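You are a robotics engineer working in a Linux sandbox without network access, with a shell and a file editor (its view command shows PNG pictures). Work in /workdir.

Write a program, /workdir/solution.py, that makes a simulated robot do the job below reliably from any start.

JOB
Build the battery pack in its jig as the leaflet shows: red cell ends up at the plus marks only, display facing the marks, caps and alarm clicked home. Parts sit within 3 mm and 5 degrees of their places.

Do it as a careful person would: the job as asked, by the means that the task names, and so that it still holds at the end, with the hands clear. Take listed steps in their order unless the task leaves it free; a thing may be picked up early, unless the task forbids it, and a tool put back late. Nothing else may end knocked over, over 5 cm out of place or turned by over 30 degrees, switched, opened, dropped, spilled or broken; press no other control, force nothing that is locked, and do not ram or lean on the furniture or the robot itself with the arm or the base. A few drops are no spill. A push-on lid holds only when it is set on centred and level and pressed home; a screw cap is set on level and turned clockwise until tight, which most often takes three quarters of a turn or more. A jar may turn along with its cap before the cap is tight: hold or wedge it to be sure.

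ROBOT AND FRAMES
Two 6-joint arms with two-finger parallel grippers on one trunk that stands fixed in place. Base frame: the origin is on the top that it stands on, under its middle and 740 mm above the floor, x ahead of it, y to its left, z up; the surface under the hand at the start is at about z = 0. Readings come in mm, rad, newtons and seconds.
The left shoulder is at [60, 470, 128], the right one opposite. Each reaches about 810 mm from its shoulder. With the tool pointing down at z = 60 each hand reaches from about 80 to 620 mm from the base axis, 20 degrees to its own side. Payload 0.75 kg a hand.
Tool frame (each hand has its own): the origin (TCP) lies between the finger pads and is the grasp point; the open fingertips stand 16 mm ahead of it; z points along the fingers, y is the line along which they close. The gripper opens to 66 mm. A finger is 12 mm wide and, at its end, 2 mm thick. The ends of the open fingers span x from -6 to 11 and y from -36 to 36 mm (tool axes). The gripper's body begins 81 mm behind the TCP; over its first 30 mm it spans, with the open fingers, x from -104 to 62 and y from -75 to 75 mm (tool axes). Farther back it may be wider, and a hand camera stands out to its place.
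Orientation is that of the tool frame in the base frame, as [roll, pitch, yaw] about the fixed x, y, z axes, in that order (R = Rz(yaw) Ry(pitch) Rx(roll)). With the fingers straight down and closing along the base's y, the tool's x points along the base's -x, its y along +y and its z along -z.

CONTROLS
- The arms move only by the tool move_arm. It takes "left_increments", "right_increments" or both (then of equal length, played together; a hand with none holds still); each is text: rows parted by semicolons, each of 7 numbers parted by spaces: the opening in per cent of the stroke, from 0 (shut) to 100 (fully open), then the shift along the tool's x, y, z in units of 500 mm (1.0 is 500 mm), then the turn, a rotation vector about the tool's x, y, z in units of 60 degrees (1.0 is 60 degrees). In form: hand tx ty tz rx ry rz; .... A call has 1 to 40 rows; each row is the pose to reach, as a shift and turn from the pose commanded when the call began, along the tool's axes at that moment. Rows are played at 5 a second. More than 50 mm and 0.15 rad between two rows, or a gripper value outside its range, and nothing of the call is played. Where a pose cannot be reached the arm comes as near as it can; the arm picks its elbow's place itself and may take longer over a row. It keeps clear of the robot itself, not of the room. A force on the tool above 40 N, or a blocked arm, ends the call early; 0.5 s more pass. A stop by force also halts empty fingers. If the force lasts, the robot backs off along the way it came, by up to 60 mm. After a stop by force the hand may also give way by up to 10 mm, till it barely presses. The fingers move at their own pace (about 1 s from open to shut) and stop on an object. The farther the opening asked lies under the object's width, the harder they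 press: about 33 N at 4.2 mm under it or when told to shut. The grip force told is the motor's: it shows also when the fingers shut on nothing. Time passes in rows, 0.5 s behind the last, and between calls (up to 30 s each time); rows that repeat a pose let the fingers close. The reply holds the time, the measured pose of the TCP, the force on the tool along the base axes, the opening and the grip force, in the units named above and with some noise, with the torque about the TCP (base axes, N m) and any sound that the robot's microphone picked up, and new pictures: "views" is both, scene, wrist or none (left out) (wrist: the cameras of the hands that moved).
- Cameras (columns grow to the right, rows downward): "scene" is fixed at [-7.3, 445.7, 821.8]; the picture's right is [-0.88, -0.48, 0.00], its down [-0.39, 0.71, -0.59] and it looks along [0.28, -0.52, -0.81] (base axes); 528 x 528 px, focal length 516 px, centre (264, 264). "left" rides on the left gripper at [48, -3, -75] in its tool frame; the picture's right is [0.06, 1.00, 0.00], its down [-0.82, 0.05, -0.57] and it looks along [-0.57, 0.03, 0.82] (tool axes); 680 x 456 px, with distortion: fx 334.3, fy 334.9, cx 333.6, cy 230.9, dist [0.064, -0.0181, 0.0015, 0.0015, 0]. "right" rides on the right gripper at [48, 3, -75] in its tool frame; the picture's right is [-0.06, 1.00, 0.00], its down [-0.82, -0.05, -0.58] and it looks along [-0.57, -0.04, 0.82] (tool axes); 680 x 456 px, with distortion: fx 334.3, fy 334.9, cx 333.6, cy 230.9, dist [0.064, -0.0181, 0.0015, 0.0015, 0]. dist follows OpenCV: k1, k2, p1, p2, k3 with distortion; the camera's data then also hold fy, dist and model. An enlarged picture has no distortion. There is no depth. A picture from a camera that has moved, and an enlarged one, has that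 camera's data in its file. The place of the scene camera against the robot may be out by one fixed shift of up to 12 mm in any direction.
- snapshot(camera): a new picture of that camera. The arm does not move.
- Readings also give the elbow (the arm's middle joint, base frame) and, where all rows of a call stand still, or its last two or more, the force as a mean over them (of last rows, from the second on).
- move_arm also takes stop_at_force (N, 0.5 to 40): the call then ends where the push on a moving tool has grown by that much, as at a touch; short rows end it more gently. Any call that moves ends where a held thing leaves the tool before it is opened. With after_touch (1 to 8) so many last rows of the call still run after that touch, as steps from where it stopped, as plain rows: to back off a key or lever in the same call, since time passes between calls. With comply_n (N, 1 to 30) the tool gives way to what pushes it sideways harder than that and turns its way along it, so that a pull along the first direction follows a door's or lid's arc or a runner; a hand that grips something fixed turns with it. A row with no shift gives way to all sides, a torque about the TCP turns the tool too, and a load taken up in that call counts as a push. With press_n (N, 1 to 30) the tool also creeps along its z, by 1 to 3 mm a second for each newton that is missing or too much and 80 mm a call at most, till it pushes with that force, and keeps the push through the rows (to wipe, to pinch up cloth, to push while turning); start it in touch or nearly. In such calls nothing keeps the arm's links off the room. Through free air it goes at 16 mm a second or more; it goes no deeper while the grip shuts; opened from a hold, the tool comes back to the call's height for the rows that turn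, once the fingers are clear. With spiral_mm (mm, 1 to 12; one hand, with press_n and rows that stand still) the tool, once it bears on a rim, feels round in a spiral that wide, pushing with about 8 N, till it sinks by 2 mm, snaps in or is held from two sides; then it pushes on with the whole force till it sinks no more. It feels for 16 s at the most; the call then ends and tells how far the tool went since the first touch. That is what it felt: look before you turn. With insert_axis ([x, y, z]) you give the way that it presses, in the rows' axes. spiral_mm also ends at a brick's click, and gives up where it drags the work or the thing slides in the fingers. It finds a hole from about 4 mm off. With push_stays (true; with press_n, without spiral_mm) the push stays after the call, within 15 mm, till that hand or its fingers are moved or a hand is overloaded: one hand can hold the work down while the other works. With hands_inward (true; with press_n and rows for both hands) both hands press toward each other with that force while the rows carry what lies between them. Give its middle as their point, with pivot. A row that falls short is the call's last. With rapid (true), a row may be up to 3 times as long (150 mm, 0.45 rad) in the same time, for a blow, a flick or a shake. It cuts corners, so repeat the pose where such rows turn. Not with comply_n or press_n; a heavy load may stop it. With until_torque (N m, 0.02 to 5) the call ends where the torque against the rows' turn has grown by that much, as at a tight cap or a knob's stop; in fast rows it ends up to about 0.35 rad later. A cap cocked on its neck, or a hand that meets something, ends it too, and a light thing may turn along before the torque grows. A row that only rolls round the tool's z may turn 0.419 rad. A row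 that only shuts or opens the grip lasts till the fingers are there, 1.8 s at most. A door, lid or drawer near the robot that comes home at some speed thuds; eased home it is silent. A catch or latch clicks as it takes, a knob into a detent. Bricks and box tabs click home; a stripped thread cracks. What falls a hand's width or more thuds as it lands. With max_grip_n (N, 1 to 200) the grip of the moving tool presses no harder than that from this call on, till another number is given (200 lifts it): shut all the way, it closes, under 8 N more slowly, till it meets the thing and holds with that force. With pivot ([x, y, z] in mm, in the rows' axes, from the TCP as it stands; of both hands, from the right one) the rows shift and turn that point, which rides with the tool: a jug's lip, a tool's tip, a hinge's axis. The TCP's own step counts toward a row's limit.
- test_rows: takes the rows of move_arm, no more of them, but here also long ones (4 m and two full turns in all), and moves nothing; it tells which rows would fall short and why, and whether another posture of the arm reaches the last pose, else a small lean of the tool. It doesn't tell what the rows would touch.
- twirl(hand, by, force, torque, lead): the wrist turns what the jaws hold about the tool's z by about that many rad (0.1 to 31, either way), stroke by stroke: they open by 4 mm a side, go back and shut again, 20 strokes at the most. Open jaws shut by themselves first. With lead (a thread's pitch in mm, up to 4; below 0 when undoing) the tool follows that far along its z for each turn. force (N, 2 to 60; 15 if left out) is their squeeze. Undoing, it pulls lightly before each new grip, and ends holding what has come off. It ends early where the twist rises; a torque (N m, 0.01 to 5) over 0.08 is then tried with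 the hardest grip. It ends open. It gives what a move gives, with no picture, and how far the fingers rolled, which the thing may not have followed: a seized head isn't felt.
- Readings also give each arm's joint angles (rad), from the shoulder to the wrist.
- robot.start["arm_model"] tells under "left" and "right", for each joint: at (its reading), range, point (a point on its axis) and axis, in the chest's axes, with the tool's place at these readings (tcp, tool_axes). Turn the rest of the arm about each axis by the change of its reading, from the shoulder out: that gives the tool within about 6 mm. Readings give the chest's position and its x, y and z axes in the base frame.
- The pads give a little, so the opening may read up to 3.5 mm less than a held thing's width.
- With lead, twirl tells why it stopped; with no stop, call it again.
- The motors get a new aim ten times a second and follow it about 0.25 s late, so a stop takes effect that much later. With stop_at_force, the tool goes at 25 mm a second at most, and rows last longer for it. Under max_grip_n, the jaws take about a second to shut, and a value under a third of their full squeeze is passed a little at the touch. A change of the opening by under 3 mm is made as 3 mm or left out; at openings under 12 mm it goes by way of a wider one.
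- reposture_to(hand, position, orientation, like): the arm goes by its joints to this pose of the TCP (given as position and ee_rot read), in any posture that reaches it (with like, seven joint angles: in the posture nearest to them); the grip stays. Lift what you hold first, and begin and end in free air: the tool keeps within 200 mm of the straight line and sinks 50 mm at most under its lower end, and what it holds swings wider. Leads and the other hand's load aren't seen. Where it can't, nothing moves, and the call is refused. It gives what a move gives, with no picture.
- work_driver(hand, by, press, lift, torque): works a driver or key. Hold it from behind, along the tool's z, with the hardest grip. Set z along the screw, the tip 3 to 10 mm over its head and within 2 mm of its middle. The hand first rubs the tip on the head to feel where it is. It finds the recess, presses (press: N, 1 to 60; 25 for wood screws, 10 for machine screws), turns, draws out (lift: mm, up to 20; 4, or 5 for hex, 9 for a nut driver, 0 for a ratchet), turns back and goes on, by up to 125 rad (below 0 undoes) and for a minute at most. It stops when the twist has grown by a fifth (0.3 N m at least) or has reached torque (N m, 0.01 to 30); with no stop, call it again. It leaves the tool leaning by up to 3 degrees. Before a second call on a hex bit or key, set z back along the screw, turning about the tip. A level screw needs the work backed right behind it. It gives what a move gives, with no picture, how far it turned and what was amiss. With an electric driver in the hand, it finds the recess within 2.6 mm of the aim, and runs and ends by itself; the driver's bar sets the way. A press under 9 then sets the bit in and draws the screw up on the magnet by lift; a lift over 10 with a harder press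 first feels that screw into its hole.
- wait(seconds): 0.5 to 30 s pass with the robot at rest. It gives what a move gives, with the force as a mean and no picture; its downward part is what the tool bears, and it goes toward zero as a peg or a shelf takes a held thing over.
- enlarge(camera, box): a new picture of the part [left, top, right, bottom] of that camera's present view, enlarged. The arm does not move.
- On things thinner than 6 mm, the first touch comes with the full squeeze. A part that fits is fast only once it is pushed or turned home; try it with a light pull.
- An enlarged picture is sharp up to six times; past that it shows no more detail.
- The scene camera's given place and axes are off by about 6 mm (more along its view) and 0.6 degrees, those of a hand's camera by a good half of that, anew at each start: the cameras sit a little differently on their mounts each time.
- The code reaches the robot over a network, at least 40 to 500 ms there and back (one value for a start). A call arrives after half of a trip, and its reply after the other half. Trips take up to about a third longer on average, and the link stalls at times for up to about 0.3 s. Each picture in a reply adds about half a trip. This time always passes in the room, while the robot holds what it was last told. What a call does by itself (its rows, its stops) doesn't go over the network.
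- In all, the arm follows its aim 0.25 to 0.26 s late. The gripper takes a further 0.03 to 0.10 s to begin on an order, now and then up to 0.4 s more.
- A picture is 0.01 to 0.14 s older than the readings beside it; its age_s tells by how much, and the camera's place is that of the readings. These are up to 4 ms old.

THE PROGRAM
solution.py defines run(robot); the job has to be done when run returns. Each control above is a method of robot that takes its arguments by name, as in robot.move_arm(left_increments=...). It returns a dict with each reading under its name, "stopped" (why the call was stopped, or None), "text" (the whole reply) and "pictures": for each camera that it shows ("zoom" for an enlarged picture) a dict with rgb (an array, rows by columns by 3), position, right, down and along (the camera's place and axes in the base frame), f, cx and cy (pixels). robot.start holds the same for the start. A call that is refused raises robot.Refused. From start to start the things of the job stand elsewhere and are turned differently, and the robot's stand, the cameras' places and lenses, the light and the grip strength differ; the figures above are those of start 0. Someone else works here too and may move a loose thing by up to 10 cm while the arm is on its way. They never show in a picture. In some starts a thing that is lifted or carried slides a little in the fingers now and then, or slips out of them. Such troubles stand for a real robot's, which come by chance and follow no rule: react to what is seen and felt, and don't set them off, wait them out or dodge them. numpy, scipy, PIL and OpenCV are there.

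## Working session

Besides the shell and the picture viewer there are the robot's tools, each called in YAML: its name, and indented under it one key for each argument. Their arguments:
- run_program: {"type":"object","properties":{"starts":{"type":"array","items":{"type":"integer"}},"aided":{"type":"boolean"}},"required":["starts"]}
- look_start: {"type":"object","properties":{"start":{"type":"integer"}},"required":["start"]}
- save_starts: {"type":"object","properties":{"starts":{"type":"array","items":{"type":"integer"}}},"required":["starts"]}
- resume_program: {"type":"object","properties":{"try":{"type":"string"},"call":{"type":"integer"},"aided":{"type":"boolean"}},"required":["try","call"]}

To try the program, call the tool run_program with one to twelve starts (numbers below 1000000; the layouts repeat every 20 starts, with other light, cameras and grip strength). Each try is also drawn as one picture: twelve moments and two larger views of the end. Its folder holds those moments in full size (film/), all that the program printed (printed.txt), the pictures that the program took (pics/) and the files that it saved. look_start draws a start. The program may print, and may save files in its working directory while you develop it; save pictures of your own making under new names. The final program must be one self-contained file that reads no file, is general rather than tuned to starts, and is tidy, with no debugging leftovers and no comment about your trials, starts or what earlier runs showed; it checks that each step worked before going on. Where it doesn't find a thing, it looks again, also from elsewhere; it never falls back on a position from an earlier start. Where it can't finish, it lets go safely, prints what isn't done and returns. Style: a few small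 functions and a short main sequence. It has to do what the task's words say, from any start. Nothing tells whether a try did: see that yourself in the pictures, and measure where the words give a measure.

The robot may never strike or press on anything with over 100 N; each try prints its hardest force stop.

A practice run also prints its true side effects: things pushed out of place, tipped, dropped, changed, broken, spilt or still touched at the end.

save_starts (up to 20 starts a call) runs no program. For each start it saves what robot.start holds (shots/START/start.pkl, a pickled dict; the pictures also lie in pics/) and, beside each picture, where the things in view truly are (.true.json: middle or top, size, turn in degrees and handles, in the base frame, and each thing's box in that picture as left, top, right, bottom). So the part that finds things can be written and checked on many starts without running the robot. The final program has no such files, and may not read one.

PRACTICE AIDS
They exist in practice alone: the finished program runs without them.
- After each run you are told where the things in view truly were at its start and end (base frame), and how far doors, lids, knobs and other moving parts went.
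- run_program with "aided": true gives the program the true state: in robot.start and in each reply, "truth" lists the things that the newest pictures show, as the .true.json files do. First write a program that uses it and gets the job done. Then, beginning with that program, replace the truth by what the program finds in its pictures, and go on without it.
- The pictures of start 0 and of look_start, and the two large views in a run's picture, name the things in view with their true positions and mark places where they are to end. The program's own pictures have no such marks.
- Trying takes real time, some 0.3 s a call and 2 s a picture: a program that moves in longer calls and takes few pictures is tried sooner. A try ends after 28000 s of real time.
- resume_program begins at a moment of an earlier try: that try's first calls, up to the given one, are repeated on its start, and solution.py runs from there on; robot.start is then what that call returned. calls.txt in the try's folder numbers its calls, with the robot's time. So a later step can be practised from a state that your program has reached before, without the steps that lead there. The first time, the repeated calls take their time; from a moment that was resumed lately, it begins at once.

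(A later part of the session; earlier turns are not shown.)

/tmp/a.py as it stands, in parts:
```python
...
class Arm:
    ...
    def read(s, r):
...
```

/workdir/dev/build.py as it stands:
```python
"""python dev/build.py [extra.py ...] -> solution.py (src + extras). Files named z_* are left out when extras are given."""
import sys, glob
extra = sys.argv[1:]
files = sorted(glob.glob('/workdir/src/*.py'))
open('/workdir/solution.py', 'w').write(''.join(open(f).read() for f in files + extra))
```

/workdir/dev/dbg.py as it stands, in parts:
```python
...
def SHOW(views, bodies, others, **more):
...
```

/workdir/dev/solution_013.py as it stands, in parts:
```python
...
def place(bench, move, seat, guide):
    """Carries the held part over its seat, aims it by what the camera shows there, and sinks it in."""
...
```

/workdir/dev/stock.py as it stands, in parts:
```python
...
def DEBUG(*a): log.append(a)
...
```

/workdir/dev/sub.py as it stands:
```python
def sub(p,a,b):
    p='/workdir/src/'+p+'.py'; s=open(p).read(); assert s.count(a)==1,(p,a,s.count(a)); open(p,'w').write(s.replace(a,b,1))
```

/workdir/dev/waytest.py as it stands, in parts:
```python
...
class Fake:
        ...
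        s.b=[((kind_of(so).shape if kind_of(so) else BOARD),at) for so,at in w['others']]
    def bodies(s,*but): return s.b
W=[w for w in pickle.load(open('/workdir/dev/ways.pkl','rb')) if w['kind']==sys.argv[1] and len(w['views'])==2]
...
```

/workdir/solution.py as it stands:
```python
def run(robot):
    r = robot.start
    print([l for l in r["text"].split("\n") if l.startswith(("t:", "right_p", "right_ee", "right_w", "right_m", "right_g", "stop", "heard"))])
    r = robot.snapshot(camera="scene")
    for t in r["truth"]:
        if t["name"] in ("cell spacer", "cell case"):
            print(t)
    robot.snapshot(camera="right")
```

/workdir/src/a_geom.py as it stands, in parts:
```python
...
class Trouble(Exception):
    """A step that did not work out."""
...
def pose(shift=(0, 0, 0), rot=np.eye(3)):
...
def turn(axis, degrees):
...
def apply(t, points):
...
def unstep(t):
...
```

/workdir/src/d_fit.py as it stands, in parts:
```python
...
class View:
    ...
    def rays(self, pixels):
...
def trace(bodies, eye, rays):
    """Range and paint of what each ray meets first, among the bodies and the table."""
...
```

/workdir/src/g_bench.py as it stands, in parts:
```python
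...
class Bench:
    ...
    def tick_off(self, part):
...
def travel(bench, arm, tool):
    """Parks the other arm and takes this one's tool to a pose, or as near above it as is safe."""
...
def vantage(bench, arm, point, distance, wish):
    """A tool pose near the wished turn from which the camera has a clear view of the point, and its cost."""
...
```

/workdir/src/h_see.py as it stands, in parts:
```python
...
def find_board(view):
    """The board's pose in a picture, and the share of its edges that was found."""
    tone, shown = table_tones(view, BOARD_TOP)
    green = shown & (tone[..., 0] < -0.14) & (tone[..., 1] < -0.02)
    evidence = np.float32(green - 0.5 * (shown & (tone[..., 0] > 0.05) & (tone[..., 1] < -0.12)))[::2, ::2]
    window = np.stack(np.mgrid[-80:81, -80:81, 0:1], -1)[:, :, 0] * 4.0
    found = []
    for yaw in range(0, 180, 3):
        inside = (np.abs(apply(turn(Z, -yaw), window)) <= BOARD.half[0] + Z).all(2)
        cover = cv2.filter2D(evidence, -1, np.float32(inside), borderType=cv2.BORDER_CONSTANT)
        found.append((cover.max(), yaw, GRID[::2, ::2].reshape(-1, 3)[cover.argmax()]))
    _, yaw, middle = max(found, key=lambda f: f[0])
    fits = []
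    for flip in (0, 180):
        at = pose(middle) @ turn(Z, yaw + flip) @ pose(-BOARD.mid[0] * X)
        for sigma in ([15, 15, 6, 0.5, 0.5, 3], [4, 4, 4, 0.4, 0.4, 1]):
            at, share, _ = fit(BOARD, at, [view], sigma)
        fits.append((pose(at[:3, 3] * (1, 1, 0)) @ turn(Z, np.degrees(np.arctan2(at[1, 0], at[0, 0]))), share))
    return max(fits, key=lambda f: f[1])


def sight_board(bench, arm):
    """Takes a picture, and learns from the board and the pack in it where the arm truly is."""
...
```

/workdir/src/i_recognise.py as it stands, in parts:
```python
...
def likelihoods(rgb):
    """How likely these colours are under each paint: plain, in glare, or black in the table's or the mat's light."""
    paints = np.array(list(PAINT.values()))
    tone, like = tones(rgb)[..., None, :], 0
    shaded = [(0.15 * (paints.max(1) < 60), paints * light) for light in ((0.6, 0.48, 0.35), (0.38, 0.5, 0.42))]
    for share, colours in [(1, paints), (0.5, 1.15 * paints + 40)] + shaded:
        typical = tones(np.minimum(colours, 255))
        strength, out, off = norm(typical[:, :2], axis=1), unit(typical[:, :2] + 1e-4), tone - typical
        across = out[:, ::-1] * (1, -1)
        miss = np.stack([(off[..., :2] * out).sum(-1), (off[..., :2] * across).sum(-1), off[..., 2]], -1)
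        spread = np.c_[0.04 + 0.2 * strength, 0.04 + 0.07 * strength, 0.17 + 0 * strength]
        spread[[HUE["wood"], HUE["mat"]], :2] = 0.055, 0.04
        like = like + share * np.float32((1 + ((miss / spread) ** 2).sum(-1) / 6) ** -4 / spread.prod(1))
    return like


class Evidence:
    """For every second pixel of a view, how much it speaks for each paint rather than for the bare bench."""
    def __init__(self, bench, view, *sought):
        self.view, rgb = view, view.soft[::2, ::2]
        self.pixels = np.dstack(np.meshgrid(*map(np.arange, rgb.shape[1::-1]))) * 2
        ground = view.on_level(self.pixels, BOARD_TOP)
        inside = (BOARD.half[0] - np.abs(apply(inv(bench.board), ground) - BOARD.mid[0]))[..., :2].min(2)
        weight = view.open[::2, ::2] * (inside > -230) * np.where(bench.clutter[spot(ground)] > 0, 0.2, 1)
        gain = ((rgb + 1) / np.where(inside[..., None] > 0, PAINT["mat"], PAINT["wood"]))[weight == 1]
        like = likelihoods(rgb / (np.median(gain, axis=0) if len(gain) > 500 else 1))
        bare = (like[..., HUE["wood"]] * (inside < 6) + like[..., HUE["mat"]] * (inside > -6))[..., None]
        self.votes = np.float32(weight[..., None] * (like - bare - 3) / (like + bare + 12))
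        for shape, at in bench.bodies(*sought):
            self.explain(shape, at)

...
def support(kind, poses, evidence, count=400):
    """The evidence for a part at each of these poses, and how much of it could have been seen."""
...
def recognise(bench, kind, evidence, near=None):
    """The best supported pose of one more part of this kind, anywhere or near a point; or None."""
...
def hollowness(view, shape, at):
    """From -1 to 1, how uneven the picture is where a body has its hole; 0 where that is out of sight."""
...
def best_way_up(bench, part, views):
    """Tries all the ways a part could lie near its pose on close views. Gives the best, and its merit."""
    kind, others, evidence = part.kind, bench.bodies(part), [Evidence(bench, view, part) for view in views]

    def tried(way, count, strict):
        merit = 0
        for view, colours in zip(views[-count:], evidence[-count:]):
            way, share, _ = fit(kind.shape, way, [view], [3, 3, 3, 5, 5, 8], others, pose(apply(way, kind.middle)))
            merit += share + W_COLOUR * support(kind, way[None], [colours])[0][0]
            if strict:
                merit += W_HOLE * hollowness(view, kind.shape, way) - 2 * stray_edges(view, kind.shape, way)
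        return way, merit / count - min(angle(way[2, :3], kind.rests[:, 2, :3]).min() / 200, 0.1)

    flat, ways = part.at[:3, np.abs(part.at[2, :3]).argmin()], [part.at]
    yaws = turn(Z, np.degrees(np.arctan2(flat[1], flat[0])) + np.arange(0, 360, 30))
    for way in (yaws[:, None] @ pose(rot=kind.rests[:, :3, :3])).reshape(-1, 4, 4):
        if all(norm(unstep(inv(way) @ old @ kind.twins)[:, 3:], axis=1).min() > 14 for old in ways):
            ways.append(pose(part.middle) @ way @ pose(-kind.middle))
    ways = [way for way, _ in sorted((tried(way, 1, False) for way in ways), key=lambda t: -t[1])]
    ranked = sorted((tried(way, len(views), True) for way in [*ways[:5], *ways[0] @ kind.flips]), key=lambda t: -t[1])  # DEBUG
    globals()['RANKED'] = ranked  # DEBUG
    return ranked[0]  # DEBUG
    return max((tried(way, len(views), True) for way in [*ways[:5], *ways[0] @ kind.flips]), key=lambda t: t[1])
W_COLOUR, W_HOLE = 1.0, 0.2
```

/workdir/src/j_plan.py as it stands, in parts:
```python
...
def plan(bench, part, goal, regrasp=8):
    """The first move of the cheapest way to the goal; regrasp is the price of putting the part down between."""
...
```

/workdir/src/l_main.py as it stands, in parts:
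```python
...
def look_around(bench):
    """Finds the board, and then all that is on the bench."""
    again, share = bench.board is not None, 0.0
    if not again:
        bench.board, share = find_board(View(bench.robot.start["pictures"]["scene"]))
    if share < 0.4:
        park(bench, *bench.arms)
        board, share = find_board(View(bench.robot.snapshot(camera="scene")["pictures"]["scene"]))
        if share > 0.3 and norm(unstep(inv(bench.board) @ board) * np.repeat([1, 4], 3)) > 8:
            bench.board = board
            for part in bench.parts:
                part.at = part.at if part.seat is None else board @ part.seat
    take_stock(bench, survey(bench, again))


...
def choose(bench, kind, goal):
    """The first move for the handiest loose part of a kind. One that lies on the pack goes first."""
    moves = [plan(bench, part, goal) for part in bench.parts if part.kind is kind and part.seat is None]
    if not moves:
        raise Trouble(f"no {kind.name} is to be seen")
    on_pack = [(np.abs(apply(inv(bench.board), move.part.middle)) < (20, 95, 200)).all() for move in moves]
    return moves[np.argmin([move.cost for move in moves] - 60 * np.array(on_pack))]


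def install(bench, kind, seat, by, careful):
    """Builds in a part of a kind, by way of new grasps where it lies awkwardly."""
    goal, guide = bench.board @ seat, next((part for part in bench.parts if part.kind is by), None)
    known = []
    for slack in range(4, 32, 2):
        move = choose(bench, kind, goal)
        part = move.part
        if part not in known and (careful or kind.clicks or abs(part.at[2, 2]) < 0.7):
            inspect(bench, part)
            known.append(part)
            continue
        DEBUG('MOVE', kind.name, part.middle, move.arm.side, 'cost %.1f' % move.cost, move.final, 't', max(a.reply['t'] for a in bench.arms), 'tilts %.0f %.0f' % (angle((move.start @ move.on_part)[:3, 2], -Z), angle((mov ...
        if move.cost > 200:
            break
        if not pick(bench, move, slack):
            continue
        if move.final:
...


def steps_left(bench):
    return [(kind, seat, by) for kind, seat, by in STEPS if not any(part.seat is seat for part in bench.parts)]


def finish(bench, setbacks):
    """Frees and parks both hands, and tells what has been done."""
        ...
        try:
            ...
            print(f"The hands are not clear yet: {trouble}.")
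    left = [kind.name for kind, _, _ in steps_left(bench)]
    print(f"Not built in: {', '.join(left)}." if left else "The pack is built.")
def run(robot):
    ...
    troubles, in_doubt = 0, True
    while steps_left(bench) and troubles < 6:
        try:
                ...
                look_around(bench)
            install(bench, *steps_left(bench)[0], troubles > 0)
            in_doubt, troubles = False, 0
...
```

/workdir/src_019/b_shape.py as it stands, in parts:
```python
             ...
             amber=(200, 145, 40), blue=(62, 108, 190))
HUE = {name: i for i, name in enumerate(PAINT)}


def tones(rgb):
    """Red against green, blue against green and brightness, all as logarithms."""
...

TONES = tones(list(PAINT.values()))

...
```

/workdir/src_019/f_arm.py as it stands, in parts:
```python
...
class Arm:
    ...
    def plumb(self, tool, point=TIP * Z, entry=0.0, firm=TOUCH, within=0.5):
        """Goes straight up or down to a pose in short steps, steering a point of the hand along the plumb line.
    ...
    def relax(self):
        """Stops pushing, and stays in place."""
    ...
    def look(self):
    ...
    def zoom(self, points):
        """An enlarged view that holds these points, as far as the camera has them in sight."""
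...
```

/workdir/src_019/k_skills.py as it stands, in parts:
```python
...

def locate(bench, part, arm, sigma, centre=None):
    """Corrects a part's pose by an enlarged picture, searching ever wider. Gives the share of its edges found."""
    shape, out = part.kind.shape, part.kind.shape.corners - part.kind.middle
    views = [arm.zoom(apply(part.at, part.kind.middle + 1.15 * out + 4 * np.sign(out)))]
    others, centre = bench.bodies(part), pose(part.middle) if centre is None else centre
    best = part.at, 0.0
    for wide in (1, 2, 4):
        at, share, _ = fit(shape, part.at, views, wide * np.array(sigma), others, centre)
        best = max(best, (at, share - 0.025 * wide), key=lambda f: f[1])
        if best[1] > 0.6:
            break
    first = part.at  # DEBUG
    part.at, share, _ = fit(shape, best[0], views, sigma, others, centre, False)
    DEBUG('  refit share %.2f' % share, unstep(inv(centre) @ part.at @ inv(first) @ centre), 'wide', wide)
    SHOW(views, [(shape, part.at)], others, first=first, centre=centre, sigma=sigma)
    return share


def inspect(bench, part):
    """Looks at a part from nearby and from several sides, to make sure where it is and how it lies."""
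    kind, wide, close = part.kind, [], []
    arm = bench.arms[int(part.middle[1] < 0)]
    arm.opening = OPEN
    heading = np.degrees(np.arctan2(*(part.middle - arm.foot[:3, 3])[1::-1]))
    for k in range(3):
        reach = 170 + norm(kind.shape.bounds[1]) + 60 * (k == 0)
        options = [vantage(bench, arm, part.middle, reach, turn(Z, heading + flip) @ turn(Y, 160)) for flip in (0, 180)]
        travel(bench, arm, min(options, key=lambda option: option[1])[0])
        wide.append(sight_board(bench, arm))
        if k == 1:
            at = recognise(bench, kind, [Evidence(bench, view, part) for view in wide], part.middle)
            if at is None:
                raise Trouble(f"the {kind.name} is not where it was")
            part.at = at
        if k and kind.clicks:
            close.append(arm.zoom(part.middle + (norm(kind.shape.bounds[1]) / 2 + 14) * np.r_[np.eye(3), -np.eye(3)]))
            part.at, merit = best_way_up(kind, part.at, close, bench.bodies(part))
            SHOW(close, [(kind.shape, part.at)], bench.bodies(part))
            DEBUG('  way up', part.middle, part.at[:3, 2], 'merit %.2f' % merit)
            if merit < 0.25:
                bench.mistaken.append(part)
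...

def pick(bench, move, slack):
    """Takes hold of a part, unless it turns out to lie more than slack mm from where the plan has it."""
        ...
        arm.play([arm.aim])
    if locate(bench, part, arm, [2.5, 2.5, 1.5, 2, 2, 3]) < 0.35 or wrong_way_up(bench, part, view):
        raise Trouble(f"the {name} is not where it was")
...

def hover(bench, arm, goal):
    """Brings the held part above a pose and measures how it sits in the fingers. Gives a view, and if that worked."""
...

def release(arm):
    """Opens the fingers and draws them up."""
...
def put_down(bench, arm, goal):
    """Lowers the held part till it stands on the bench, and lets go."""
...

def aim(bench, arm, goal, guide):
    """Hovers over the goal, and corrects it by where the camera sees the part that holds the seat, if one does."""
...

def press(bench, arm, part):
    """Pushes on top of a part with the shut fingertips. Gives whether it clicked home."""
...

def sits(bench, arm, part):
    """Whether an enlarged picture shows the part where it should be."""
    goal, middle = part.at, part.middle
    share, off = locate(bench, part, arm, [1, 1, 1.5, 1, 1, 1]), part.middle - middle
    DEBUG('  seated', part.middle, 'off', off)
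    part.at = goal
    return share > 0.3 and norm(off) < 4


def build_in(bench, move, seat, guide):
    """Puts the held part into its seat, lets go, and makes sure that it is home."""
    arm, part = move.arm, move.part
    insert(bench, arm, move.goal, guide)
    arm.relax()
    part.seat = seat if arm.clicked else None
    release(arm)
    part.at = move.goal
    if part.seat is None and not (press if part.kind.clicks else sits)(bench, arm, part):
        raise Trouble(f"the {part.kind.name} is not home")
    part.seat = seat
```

View /tmp/m.png

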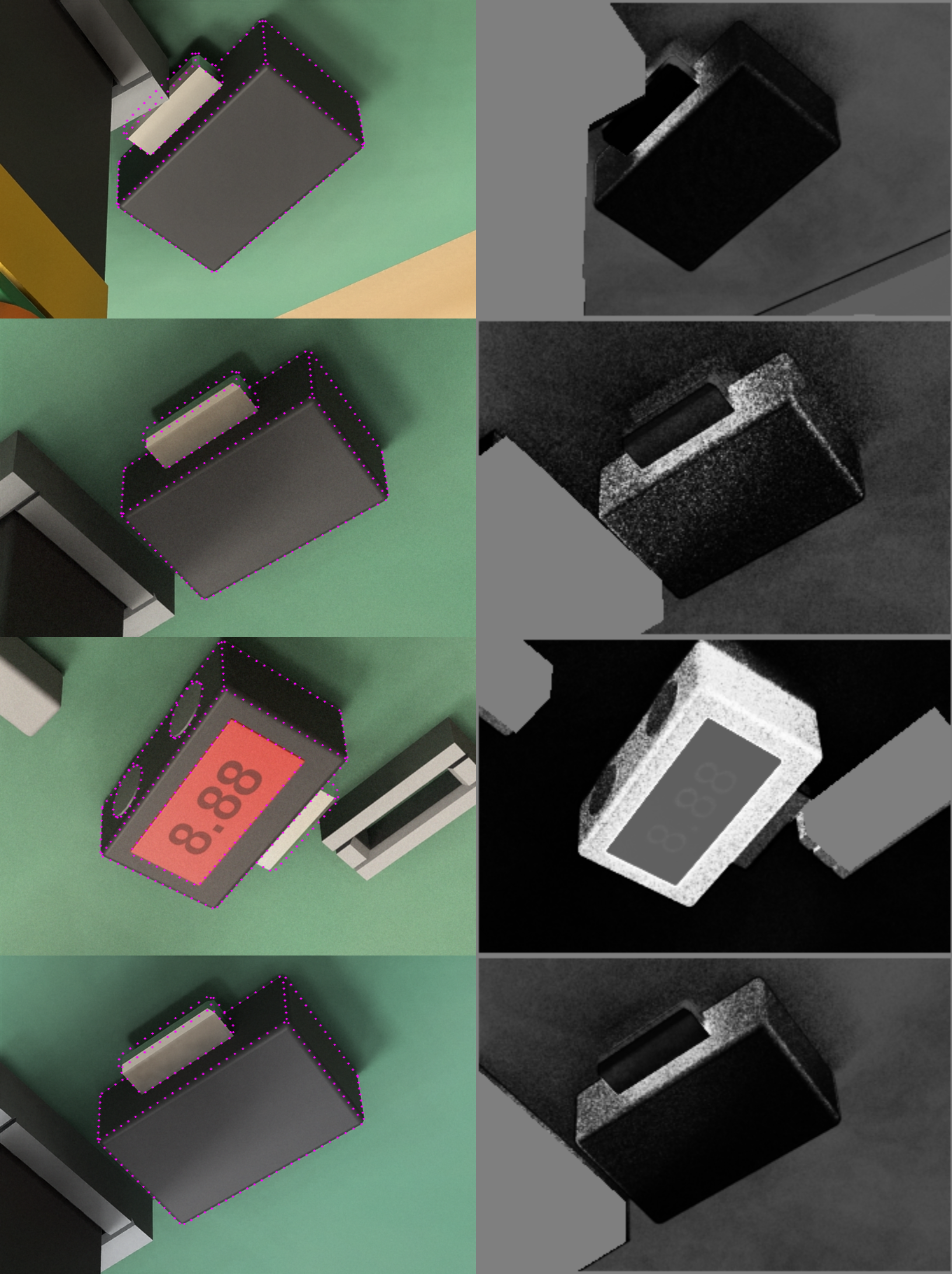

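```bash
cd /workdir && cat > /tmp/edit3.py <<'EOF'
exec(open('dev/sub.py').read())
sub('b_shape','HUE = {name: i for i, name in enumerate(PAINT)}\n','HUE, COLOURS = {name: i for i, name in enumerate(PAINT)}, np.array(list(PAINT.values()))\n')
sub('b_shape','TONES = tones(list(PAINT.values()))','TONES = tones(COLOURS)')
sub('i_recognise','''    paints = np.array(list(PAINT.values()))
''','')
sub('i_recognise','(0.15 * (paints.max(1) < 60), paints * light)','(0.15 * (COLOURS.max(1) < 60), COLOURS * light)')
sub('i_recognise','[(1, paints), (0.5, 1.15 * paints + 40)]','[(1, COLOURS), (0.5, 1.15 * COLOURS + 40)]')
sub('i_recognise','''        gain = ((rgb + 1) / np.where(inside[..., None] > 0, PAINT["mat"], PAINT["wood"]))[weight == 1]
        like = likelihoods(rgb / (np.median(gain, axis=0) if len(gain) > 500 else 1))
''','''        paint = trace(bench.bodies(), view.eye, view.rays(self.pixels[weight == 1][::13]))[1]
        gain = ((rgb[weight == 1][::13] + 1) / COLOURS[paint])[np.isin(paint, (HUE["mat"], HUE["wood"]))]
        like = likelihoods(rgb / (np.median(gain, axis=0) if len(gain) > 40 else 1))
''')

# ---- skills
s=open('src/k_skills.py').read()
def cut(a,b,new):
    global s
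    i,j=s.index(a),s.index(b) if b else len(s)
    s=s[:i]+new+s[j:]
cut('def locate(','def pick(','''def locate(bench, part, arm, sigma, centre=None):
    """Corrects a part's pose by an enlarged picture, searching ever wider. Gives whether the picture bears it out."""
    kind, shape, out = part.kind, part.kind.shape, part.kind.shape.corners - part.kind.middle
    view = arm.zoom(apply(part.at, kind.middle + 1.15 * out + 4 * np.sign(out)))
    others, centre = bench.bodies(part), pose(part.middle) if centre is None else centre
    best = part.at, 0.0
    for wide in (1, 2, 4):
        at, share, _ = fit(shape, part.at, [view], wide * np.array(sigma), others, centre)
        best = max(best, (at, share - 0.025 * wide), key=lambda f: f[1])
        if best[1] > 0.6:
            break
    first = part.at  # DEBUG
    part.at, share, _ = fit(shape, best[0], [view], sigma, others, centre, False)
    flipped = kind.clicks and hollowness(view, shape, part.at @ kind.flips[0]) - hollowness(view, shape, part.at) > 0.4
    DEBUG('  refit share %.2f' % share, unstep(inv(centre) @ part.at @ inv(first) @ centre), 'wide', wide, 'FLIPPED' * int(flipped))
    SHOW([view], [(shape, part.at)], others, first=first, centre=centre, sigma=sigma)
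    return share > 0.32 and not flipped


def bearing(direction):
    return np.degrees(np.arctan2(direction[1], direction[0]))


def inspect(bench, part):
    """Looks at a part from nearby and from several sides, to make sure where it is and how it lies."""
    kind, wide, close = part.kind, [], []
    arm = bench.arms[int(part.middle[1] < 0)]
    arm.opening, heading = OPEN, bearing(part.middle - arm.foot[:3, 3])
    for k in range(2 + kind.clicks):
        reach = 170 + norm(kind.shape.bounds[1]) + 60 * (k == 0)
        options = [vantage(bench, arm, part.middle, reach, turn(Z, heading + flip) @ turn(Y, 160)) for flip in (0, 180)]
        travel(bench, arm, min(options, key=lambda option: option[1])[0])
        wide.append(sight_board(bench, arm))
        heading += 90
        if k == 1:
            at = recognise(bench, kind, [Evidence(bench, view, part) for view in wide], part.middle)
            if at is None:
                raise Trouble(f"the {kind.name} is not where it was")
            part.at = at
        if k and kind.clicks:
            close.append(arm.zoom(part.middle + (norm(kind.shape.bounds[1]) / 2 + 14) * np.r_[np.eye(3), -np.eye(3)]))
            part.at, merit = best_way_up(bench, part, close)
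            SHOW(close, [(kind.shape, part.at)], bench.bodies(part))
            DEBUG('  way up', part.middle, part.at[:3, 2], 'merit', np.array([m for _, m in RANKED]))
            if merit < 0.4:
                bench.mistaken.append(part)
                raise Trouble(f"the {kind.name} cannot be made out")
            if abs(part.at[2, 2]) < 0.7:
                axis, seen = bearing(part.at[:3, 2]), bearing(part.middle - wide[-1].eye)
                heading = axis - np.copysign(30, np.sin(np.radians(2 * (seen - axis))))


def wrong_way_up(bench, part, view):
    """Whether the colours in a view speak for a cell being turned end for end."""
    if part.kind is not CELL:
        return False
    as_is, turned = support(CELL, np.array([part.at, part.at @ CELL.flips[0]]), [Evidence(bench, view, part)])[0]
    DEBUG('  looks %.2f %.2f' % (as_is, turned))
    return turned > as_is


''')
s=s.replace('if locate(bench, part, arm, [2.5, 2.5, 1.5, 2, 2, 3]) < 0.35 or wrong_way_up','if not locate(bench, part, arm, [2.5, 2.5, 1.5, 2, 2, 3]) or wrong_way_up')
cut('def hover(','def release(','''def in_hand(bench, arm):
    """Measures how the held part sits in the fingers. Gives whether it is still there."""
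    return locate(bench, arm.held, arm, [1.5, 0.4, 1.5, 1, 3, 1], arm.tool @ pose(TIP * Z))


def hover(bench, arm, goal):
    """Brings the held part above a pose, and measures the arm and the part anew. Gives whether it is still held."""
    part = arm.held
    aside = part.place[1, :3] @ goal[:3, :3].T * 38 * (part.kind.shape.bounds[1, 1] > 50)
    travel(bench, arm, pose(aside + (part.kind.entry + 18) * Z) @ goal @ inv(part.place))
    sight_board(bench, arm)
    return in_hand(bench, arm)


''')
cut('def aim(','def press(','''def level(bench, arm, seat):
    """Whether a picture shows the held part still level with its seat."""
    part = arm.held
    there = in_hand(bench, arm)  # DEBUG
    DEBUG('  level', np.ptp(apply(part.at - seat, part.kind.shape.corners)[:, 2]), unstep(inv(seat) @ part.at))
    return there and np.ptp(apply(part.at - seat, part.kind.shape.corners)[:, 2]) < 4  # DEBUG
    return in_hand(bench, arm) and np.ptp(apply(part.at - seat, part.kind.shape.corners)[:, 2]) < 4


def sink(bench, arm, seat):
    """Lowers the held part into its seat, and pushes a push fit home. Gives whether it went in."""
    part, kind = arm.held, arm.held.kind

    def lower(height, force):
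        point = apply(part.place, kind.middle - kind.middle[2] * seat[2, :3])
        return height + arm.plumb(pose(height * Z) @ seat @ inv(part.place), point, kind.entry - height, force)

    # The spacer would jam if it slid far down one pin while its other end stood on the other.
    if kind is SPACER and not (lower(kind.entry - 5, TOUCH) < kind.entry - 3 and level(bench, arm, seat)):
        return False
    sunk = lower(-3, 14) < max(kind.entry / 4, 3.5)
    DEBUG('  left %.1f' % (part.middle - apply(seat, kind.middle))[2], arm.clicked)
    if kind.clicks and sunk and not arm.clicked:
        sunk = lower(-3, 24) > -2.5 and (arm.clicked or level(bench, arm, seat))
        DEBUG('  pressed, left %.1f' % (part.middle - apply(seat, kind.middle))[2], arm.clicked)
    return sunk or arm.clicked


def insert(bench, arm, goal):
    """Gets the held part into its seat, lifting it and aiming anew whenever it sticks on the way."""
    kind = arm.held.kind
    for offset in [0 * X, 0 * X, *(turn(Z, np.array([270, 90, 330, 150, 30, 210]))[:, :3, 0] * 2)]:
        if not hover(bench, arm, goal):
            raise Trouble(f"the {kind.name} has slipped")
        if sink(bench, arm, pose(offset) @ goal):
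            return
        SHOW([arm.look()], [(kind.shape, arm.held.at)], [])
        arm.relax()
    raise Trouble(f"the {kind.name} does not go in")


''')
cut('def sits(',None,'''def sits(bench, arm, part):
    """Whether an enlarged picture shows the part where it should be."""
    middle = part.middle
    there = locate(bench, part, arm, [1, 1, 1.5, 1, 1, 1])  # DEBUG
    DEBUG('  seated', part.middle, 'off', part.middle - middle)
    return there and norm(part.middle - middle) < 4  # DEBUG
    return locate(bench, part, arm, [1, 1, 1.5, 1, 1, 1]) and norm(part.middle - middle) < 4


def build_in(bench, move):
    """Puts the held part into its seat, lets go, and makes sure that it is home."""
    arm, part = move.arm, move.part
    insert(bench, arm, move.goal)
    arm.relax()
    if arm.clicked:
        bench.tick_off(part)
        return release(arm)
    release(arm)
    part.at = move.goal
    if not (press if part.kind.clicks else sits)(bench, arm, part):
        raise Trouble(f"the {part.kind.name} is not home")
    bench.tick_off(part)
''')
open('src/k_skills.py','w').write(s)

sub('l_main','''            bench.board = board
            for part in bench.parts:
                part.at = part.at if part.seat is None else board @ part.seat
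''','''            bench.board = board
''')
sub('l_main',' if part.kind is kind and part.seat is None]',' if part.kind is kind]')
sub('l_main','''def install(bench, kind, seat, by, careful):''','''def install(bench, kind, seat, careful):''')
sub('l_main','''    goal, guide = bench.board @ seat, next((part for part in bench.parts if part.kind is by), None)
    known = []
''','''    known = []
''')
sub('l_main','move = choose(bench, kind, goal)','move = choose(bench, kind, bench.board @ seat)')
sub('l_main','build_in(bench, move, seat, guide)','build_in(bench, move)')
sub('l_main','''def steps_left(bench):
    return [(kind, seat, by) for kind, seat, by in STEPS if not any(part.seat is seat for part in bench.parts)]


''','')
sub('l_main','[kind.name for kind, _, _ in steps_left(bench)]','[kind.name for kind, _ in bench.todo]')
sub('l_main','while steps_left(bench) and','while bench.todo and')
sub('l_main','*steps_left(bench)[0]','*bench.todo[0]')
sub('h_see','np.degrees(np.arctan2(at[1, 0], at[0, 0]))','bearing(at[:3, 0])')
sub('i_recognise','np.degrees(np.arctan2(flat[1], flat[0]))','bearing(flat)')
sub('k_skills','''def bearing(direction):
    return np.degrees(np.arctan2(direction[1], direction[0]))


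''','')
s=open('src/a_geom.py').read()
s+='''

def bearing(direction):
    return np.degrees(np.arctan2(direction[1], direction[0]))
'''
open('src/a_geom.py','w').write(s)
EOF
python /tmp/edit3.py && sed -i 's/    def bodies(s,\*but): return s.b/    def bodies(s,*but): return s.b if but else s.b+[(s.part.kind.shape,s.part.at)]/; s/^    res=\[\]/    res=[]; bench.part=part/' dev/waytest.py && export OMP_NUM_THREADS=1 OPENBLAS_NUM_THREADS=1; (python dev/waytest.py "alarm" 0 1 > /tmp/a.txt 2>&1 & (python dev/waytest.py "lock cap" 0 1; python dev/waytest.py "socket cap" 0 1)> /tmp/b.txt 2>&1; wait); grep -hE "rest|BAD|Error" /tmp/a.txt /tmp/b.txt | cut -c1-170; grep -hoE "right [-0-9.]+" /tmp/a.txt /tmp/b.txt | cut -d' ' -f2 | sort -n | head -24 | tr '\n' ' '
```

```text
108/049   0 deg right 0.90 wrong 0.81 | [rest tilt 0 dz 0.1 z [ 0.  0. -1.]] |   0 deg right 0.93 wrong 0.83 | [rest tilt 0 dz 0.2 z [ 0. -0. -1.]]  9s
109/055  85 deg right -0.07 wrong 0.05 | [rest tilt 15 dz 0.4 z [0.2 1.  0.1]] | 113 deg right -9.00 wrong -0.27 | [rest tilt 16 dz -0.9 z [-1.   0.1  0. ]] BAD 9s
129/034   3 deg right 0.87 wrong 0.74 | [rest tilt 2 dz -2.5 z [ 0. -0. -1.]] |   0 deg right 0.94 wrong 0.74  9s
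129/046   1 deg right 0.82 wrong 0.69 | [rest tilt 1 dz 0.5 z [ 0. -0. -1.]] |   0 deg right 0.91 wrong 0.75  8s
136/038   2 deg right 0.88 wrong 0.80 | [rest tilt 1 dz 0.5 z [-0.  0. -1.]] |   0 deg right 1.01 wrong 0.86  8s
138/044   2 deg right 0.88 wrong 0.81 | [rest tilt 1 dz -1.3 z [ 0. -0. -1.]] |   0 deg right 1.00 wrong 0.83  8s
146/044   2 deg right 0.93 wrong 0.79 | [rest tilt 2 dz -1.8 z [ 0.  0. -1.]] |   0 deg right 0.90 wrong 0.71  9s
153/061   8 deg right 0.77 wrong 0.67 | [rest tilt 2 dz 1.6 z [-0.  0. -1.]] |   7 deg right 0.76 wrong 0.63 | [rest tilt 5 dz 1.8 z [-0.1 -0.  -1. ]]  10s
155/040   0 deg right 0.90 wrong 0.77 | [rest tilt 5 dz -0.3 z [ 0. -0. -1.]] |   0 deg right 0.95 wrong 0.72  10s
157/040   2 deg right 0.91 wrong 0.72 |   0 deg right 0.92 wrong 0.77 | [rest tilt 1 dz 0.4 z [ 0.  0. -1.]]  9s
158/036   2 deg right 0.91 wrong 0.78 | [rest tilt 2 dz 0.5 z [-0.  0. -1.]] |   0 deg right 1.02 wrong 0.82  10s
159/036   1 deg right 0.76 wrong 0.75 | [rest tilt 1 dz -0.5 z [ 0. -0. -1.]] |   0 deg right 0.84 wrong 0.75 | [rest tilt 1 dz 0.1 z [ 0.  0. -1.]]  9s
226/047   3 deg right 0.93 wrong 0.77 |   0 deg right 0.86 wrong 0.73 | [rest tilt 3 dz -0.1 z [-0. -0. -1.]]  9s
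238/040   2 deg right 0.92 wrong 0.81 | [rest tilt 1 dz -1.2 z [ 0.  0. -1.]] |   0 deg right 1.04 wrong 0.84  9s
113/035   0 deg right 0.60 wrong 0.57 | [rest tilt 4 dz -2.1 z [ 0. -0. -1.]] |   0 deg right 0.70 wrong 0.46  3s
113/058  91 deg right -9.00 wrong 0.18 | [rest tilt 83 dz -0.7 z [-0.  1. -0.]] |  95 deg right -9.00 wrong 0.27 | [rest tilt 12 dz -0.3 z [ 0.1 -1.  -0.1]] BAD 3s
113/060   9 deg right 0.55 wrong 0.46 | [rest tilt 6 dz 2.3 z [-0.1  1.   0.2]] |  95 deg right -0.01 wrong 0.12 | [rest tilt 3 dz 5.0 z [-1.  -0.  -0.1]] BAD 3s
113/062  58 deg right 0.55 wrong 0.57 | [rest tilt 4 dz 3.8 z [-0.1  0.8  0.5]] | 101 deg right -9.00 wrong 0.19 | [rest tilt 1 dz 7.3 z [ 0.   1.  -0.2]] BAD 3s
113/064 180 deg right 0.03 wrong 0.17 | [rest tilt 9 dz 5.0 z [ 0. -0. -1.]] |   4 deg right 0.25 wrong 0.22 | [rest tilt 10 dz 9.0 z [-1.   0.1  0. ]]  3s
124/044   0 deg right 1.06 wrong 0.94 | [rest tilt 17 dz -1.4 z [-0.9 -0.  -0.3]] |   0 deg right 1.07 wrong 0.95 | [rest tilt 17 dz -1.7 z [-0.9  0.  -0.3]]  5s
134/040  94 deg right -9.00 wrong 0.81 | [rest tilt 83 dz -8.4 z [-0.7  0.7  0.2]] |  82 deg right -9.00 wrong 0.22 | [rest tilt 17 dz 2.1 z [-0.8 -0.6  0.3]] BAD 6s
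138/049   1 deg right 1.10 wrong 0.90 |   0 deg right 1.09 wrong 0.96 | [rest tilt 1 dz 0.8 z [ 0.  0. -1.]]  5s
143/044   0 deg right 1.23 wrong 1.13 | [rest tilt 16 dz -2.9 z [-1.   0.  -0.3]] |   0 deg right 1.23 wrong 1.14 | [rest tilt 16 dz -2.8 z [-1.  -0.  -0.3]]  5s
146/053   2 deg right 1.23 wrong 1.09 | [rest tilt 17 dz -2.3 z [-1.  -0.  -0.3]] |   0 deg right 1.21 wrong 0.88  5s
158/041   1 deg right 1.11 wrong 0.90 |   0 deg right 1.10 wrong 0.95 | [rest tilt 1 dz 0.9 z [ 0.  0. -1.]]  5s
226/056   2 deg right 1.24 wrong 1.14 | [rest tilt 17 dz -3.0 z [-1.  -0.  -0.3]] |   4 deg right 1.17 wrong 0.82  5s
234/040  93 deg right -9.00 wrong 0.81 | [rest tilt 17 dz -7.2 z [-0.6  0.7  0.2]] |  52 deg right 0.56 wrong 0.61 | [rest tilt 10 dz -0.3 z [ 0.3 -0.1  1. ]] BAD 5s
-9.00 -9.00 -9.00 -9.00 -9.00 -9.00 -9.00 -0.07 -0.01 0.03 0.25 0.52 0.55 0.55 0.56 0.60 0.70 0.70 0.76 0.76 0.77 0.77 0.81 0.82 
```

```bash
cd /workdir && cat > /tmp/edit4.py <<'EOF'
exec(open('dev/sub.py').read())
sub('i_recognise','''    yaws = turn(Z, bearing(flat) + np.arange(0, 360, 30))
    for way in (yaws[:, None] @ pose(rot=kind.rests[:, :3, :3])).reshape(-1, 4, 4):
        if all(norm(unstep(inv(way) @ old @ kind.twins)[:, 3:], axis=1).min() > 14 for old in ways):
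''','''    leans, yaws = turn(np.array([0 * X, X, -X, Y, -Y]), 28), turn(Z, bearing(flat) + np.arange(0, 360, 30))
    for lean, yaw, rest in product(leans, yaws, kind.rests):
        way = yaw @ lean @ pose(rot=rest[:3, :3])
        if norm(unstep(inv(way) @ np.array(ways)[:, None] @ kind.twins)[..., 3:], axis=-1).min() > 14:
''')
EOF
python /tmp/edit4.py; export OMP_NUM_THREADS=1 OPENBLAS_NUM_THREADS=1; (python dev/waytest.py "socket cap" 0 2 > /tmp/a.txt 2>&1 & python dev/waytest.py "socket cap" 1 2 > /tmp/b.txt 2>&1; wait); cat /tmp/a.txt /tmp/b.txt | cut -c1-190
```

```text
101/056   3 deg right 1.16 wrong 0.94 |   0 deg right 1.16 wrong 0.72  15s
107/055   2 deg right 1.15 wrong 0.71 |   0 deg right 1.16 wrong 0.65  16s
110/060   1 deg right 1.16 wrong 0.68 |   0 deg right 1.17 wrong 0.90  15s
112/055   1 deg right 1.19 wrong 0.98 |   0 deg right 1.12 wrong 0.96  14s
122/043   1 deg right 1.17 wrong 0.71 |   0 deg right 1.20 wrong 0.68  14s
124/044   0 deg right 1.06 wrong 0.96 | [rest tilt 17 dz -1.8 z [-0.9 -0.  -0.3]] |   0 deg right 1.11 wrong 0.59  14s
129/055   1 deg right 1.14 wrong 1.01 | [rest tilt 3 dz -6.5 z [-0. -0.  1.]] |   0 deg right 1.16 wrong 0.80  13s
134/040   1 deg right 1.10 wrong 0.81 |   0 deg right 1.08 wrong 0.62  14s
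136/047   1 deg right 1.17 wrong 0.90 |   0 deg right 1.20 wrong 0.94  14s
138/049   1 deg right 1.11 wrong 0.90 |   0 deg right 1.09 wrong 0.96 | [rest tilt 1 dz 0.8 z [ 0.  0. -1.]]  14s
140/045   0 deg right 1.17 wrong 0.91 |   0 deg right 1.17 wrong 0.97  14s
145/051   1 deg right 1.21 wrong 0.81 |   0 deg right 1.22 wrong 0.85  14s
151/044   2 deg right 1.17 wrong 0.53 |   0 deg right 1.17 wrong 0.81  13s
155/049   2 deg right 1.19 wrong 0.95 |   1 deg right 1.17 wrong 0.92  13s
158/041   1 deg right 1.11 wrong 0.90 |   0 deg right 1.10 wrong 0.95 | [rest tilt 1 dz 0.9 z [ 0.  0. -1.]]  14s
159/049   1 deg right 1.16 wrong 0.89 |   0 deg right 1.16 wrong 0.96  14s
226/061   1 deg right 1.11 wrong 0.55 |   0 deg right 1.11 wrong 0.62  15s
234/040   2 deg right 1.14 wrong 0.84 |   0 deg right 1.10 wrong 0.56  15s
238/045   1 deg right 1.13 wrong 0.91 |   3 deg right 1.10 wrong 0.95  13s
101/060   3 deg right 1.23 wrong 1.06 |   0 deg right 1.20 wrong 0.81  15s
108/059   2 deg right 1.19 wrong 0.87 |   0 deg right 1.20 wrong 0.95  16s
112/052   1 deg right 1.23 wrong 0.84 |   0 deg right 1.24 wrong 0.99  15s
112/059   1 deg right 1.15 wrong 0.93 |   0 deg right 1.18 wrong 0.79  15s
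122/047   3 deg right 1.20 wrong 0.56 |   0 deg right 1.22 wrong 0.79  14s
124/048   3 deg right 1.16 wrong 0.89 |   0 deg right 1.17 wrong 0.87  14s
129/059   1 deg right 1.18 wrong 0.95 |   0 deg right 1.21 wrong 1.01  14s
134/044   1 deg right 1.19 wrong 0.52 |   0 deg right 1.19 wrong 0.46  13s
136/051   3 deg right 1.16 wrong 0.88 |   0 deg right 1.14 wrong 0.79  15s
140/041   3 deg right 1.19 wrong 0.72 |   0 deg right 1.20 wrong 0.78  16s
143/044   1 deg right 1.24 wrong 1.13 | [rest tilt 16 dz -2.9 z [-1.   0.  -0.3]] |   0 deg right 1.23 wrong 1.13 | [rest tilt 16 dz -2.8 z [-1.  -0.  -0.3]]  15s
146/053   2 deg right 1.23 wrong 1.10 | [rest tilt 17 dz -2.2 z [-1.  -0.  -0.3]] |   0 deg right 1.21 wrong 0.84  15s
153/074   2 deg right 1.11 wrong 0.92 |   0 deg right 1.19 wrong 0.83  13s
157/045   1 deg right 1.28 wrong 1.08 |   0 deg right 1.30 wrong 1.11  13s
159/045   3 deg right 1.18 wrong 0.71 |   0 deg right 1.10 wrong 0.80  13s
226/056   2 deg right 1.24 wrong 1.14 | [rest tilt 17 dz -3.0 z [-1.  -0.  -0.3]] |   4 deg right 1.17 wrong 0.82  15s
226/065   1 deg right 1.24 wrong 0.94 |   0 deg right 1.24 wrong 1.03  16s
234/044   1 deg right 1.22 wrong 1.00 |   0 deg right 1.16 wrong 0.82  14s
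238/048   3 deg right 1.19 wrong 0.98 |   5 deg right 1.16 wrong 0.99  14s
```

```bash
cd /workdir && python - <<'EOF'
exec(open('dev/sub.py').read())
sub('i_recognise','W_COLOUR * support','support')
sub('i_recognise','W_HOLE * hollowness','0.2 * hollowness')
sub('i_recognise','W_COLOUR, W_HOLE = 1.0, 0.2\n','')
EOF
cat > dev/inject.py <<'EOF'

FAULTS = {'spacer': 1, 'cap': 1}
real_sink, real_pick = sink, pick
def sink(bench, arm, seat):
    if arm.held.kind is SPACER and FAULTS['spacer']:
        FAULTS['spacer'] -= 1
        k = int(abs(arm.read[0, 3] * 100))
        end, way = ENDS[k % 2], ENDS[k // 2 % 2]
        seat = seat @ pose(PIN_Y * end * Y) @ turn(Z, 1.45 * way) @ pose(-PIN_Y * end * Y)
        DEBUG('FAULT spacer', end, way)
    return real_sink(bench, arm, seat)
def pick(bench, move, slack):
    if move.part.kind is SOCKET_CAP and FAULTS['cap'] and move.final:
        FAULTS['cap'] -= 1
        DEBUG('FAULT cap')
        move.part.at = move.part.at @ SOCKET_CAP.flips[0]
        move = plan(bench, move.part, bench.board @ bench.todo[0][1])
        DEBUG('   final', move.final, move.cost)
        if real_pick(bench, move, 10):
            if move.final:
                build_in(bench, move)
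            else:
                put_down(bench, move.arm, move.goal)
        raise Trouble('the injected flip went unnoticed')
    return real_pick(bench, move, slack)
EOF
python dev/build.py dev/inject.py dev/dbg.py && python -c "
import ast;ast.parse(open('solution.py').read())" && python - <<'EOF'
import re,ast,builtins
src=open('/workdir/solution.py').read(); tree=ast.parse(src)
names={n.id for n in ast.walk(tree) if isinstance(n,ast.Name) and isinstance(n.ctx,ast.Load)}
defined={n.id for n in ast.walk(tree) if isinstance(n,ast.Name) and not isinstance(n.ctx,ast.Load)}|{n.name for n in ast.walk(tree) if isinstance(n,(ast.FunctionDef,ast.ClassDef))}|{n.arg for n in ast.walk(tree) if isinstance(n,ast.arg)}|{(a.asname or a.name) for n in ast.walk(tree) if isinstance(n,(ast.Import,ast.ImportFrom)) for a in n.names}|set(dir(builtins))|{n.name for n in ast.walk(tree) if isinstance(n,ast.ExceptHandler)}
print(names-defined)
EOF
grep -n "\.seat\b\|\.count\b\|KINDS" src/*.py
```

```text
{'RANKED'}
```

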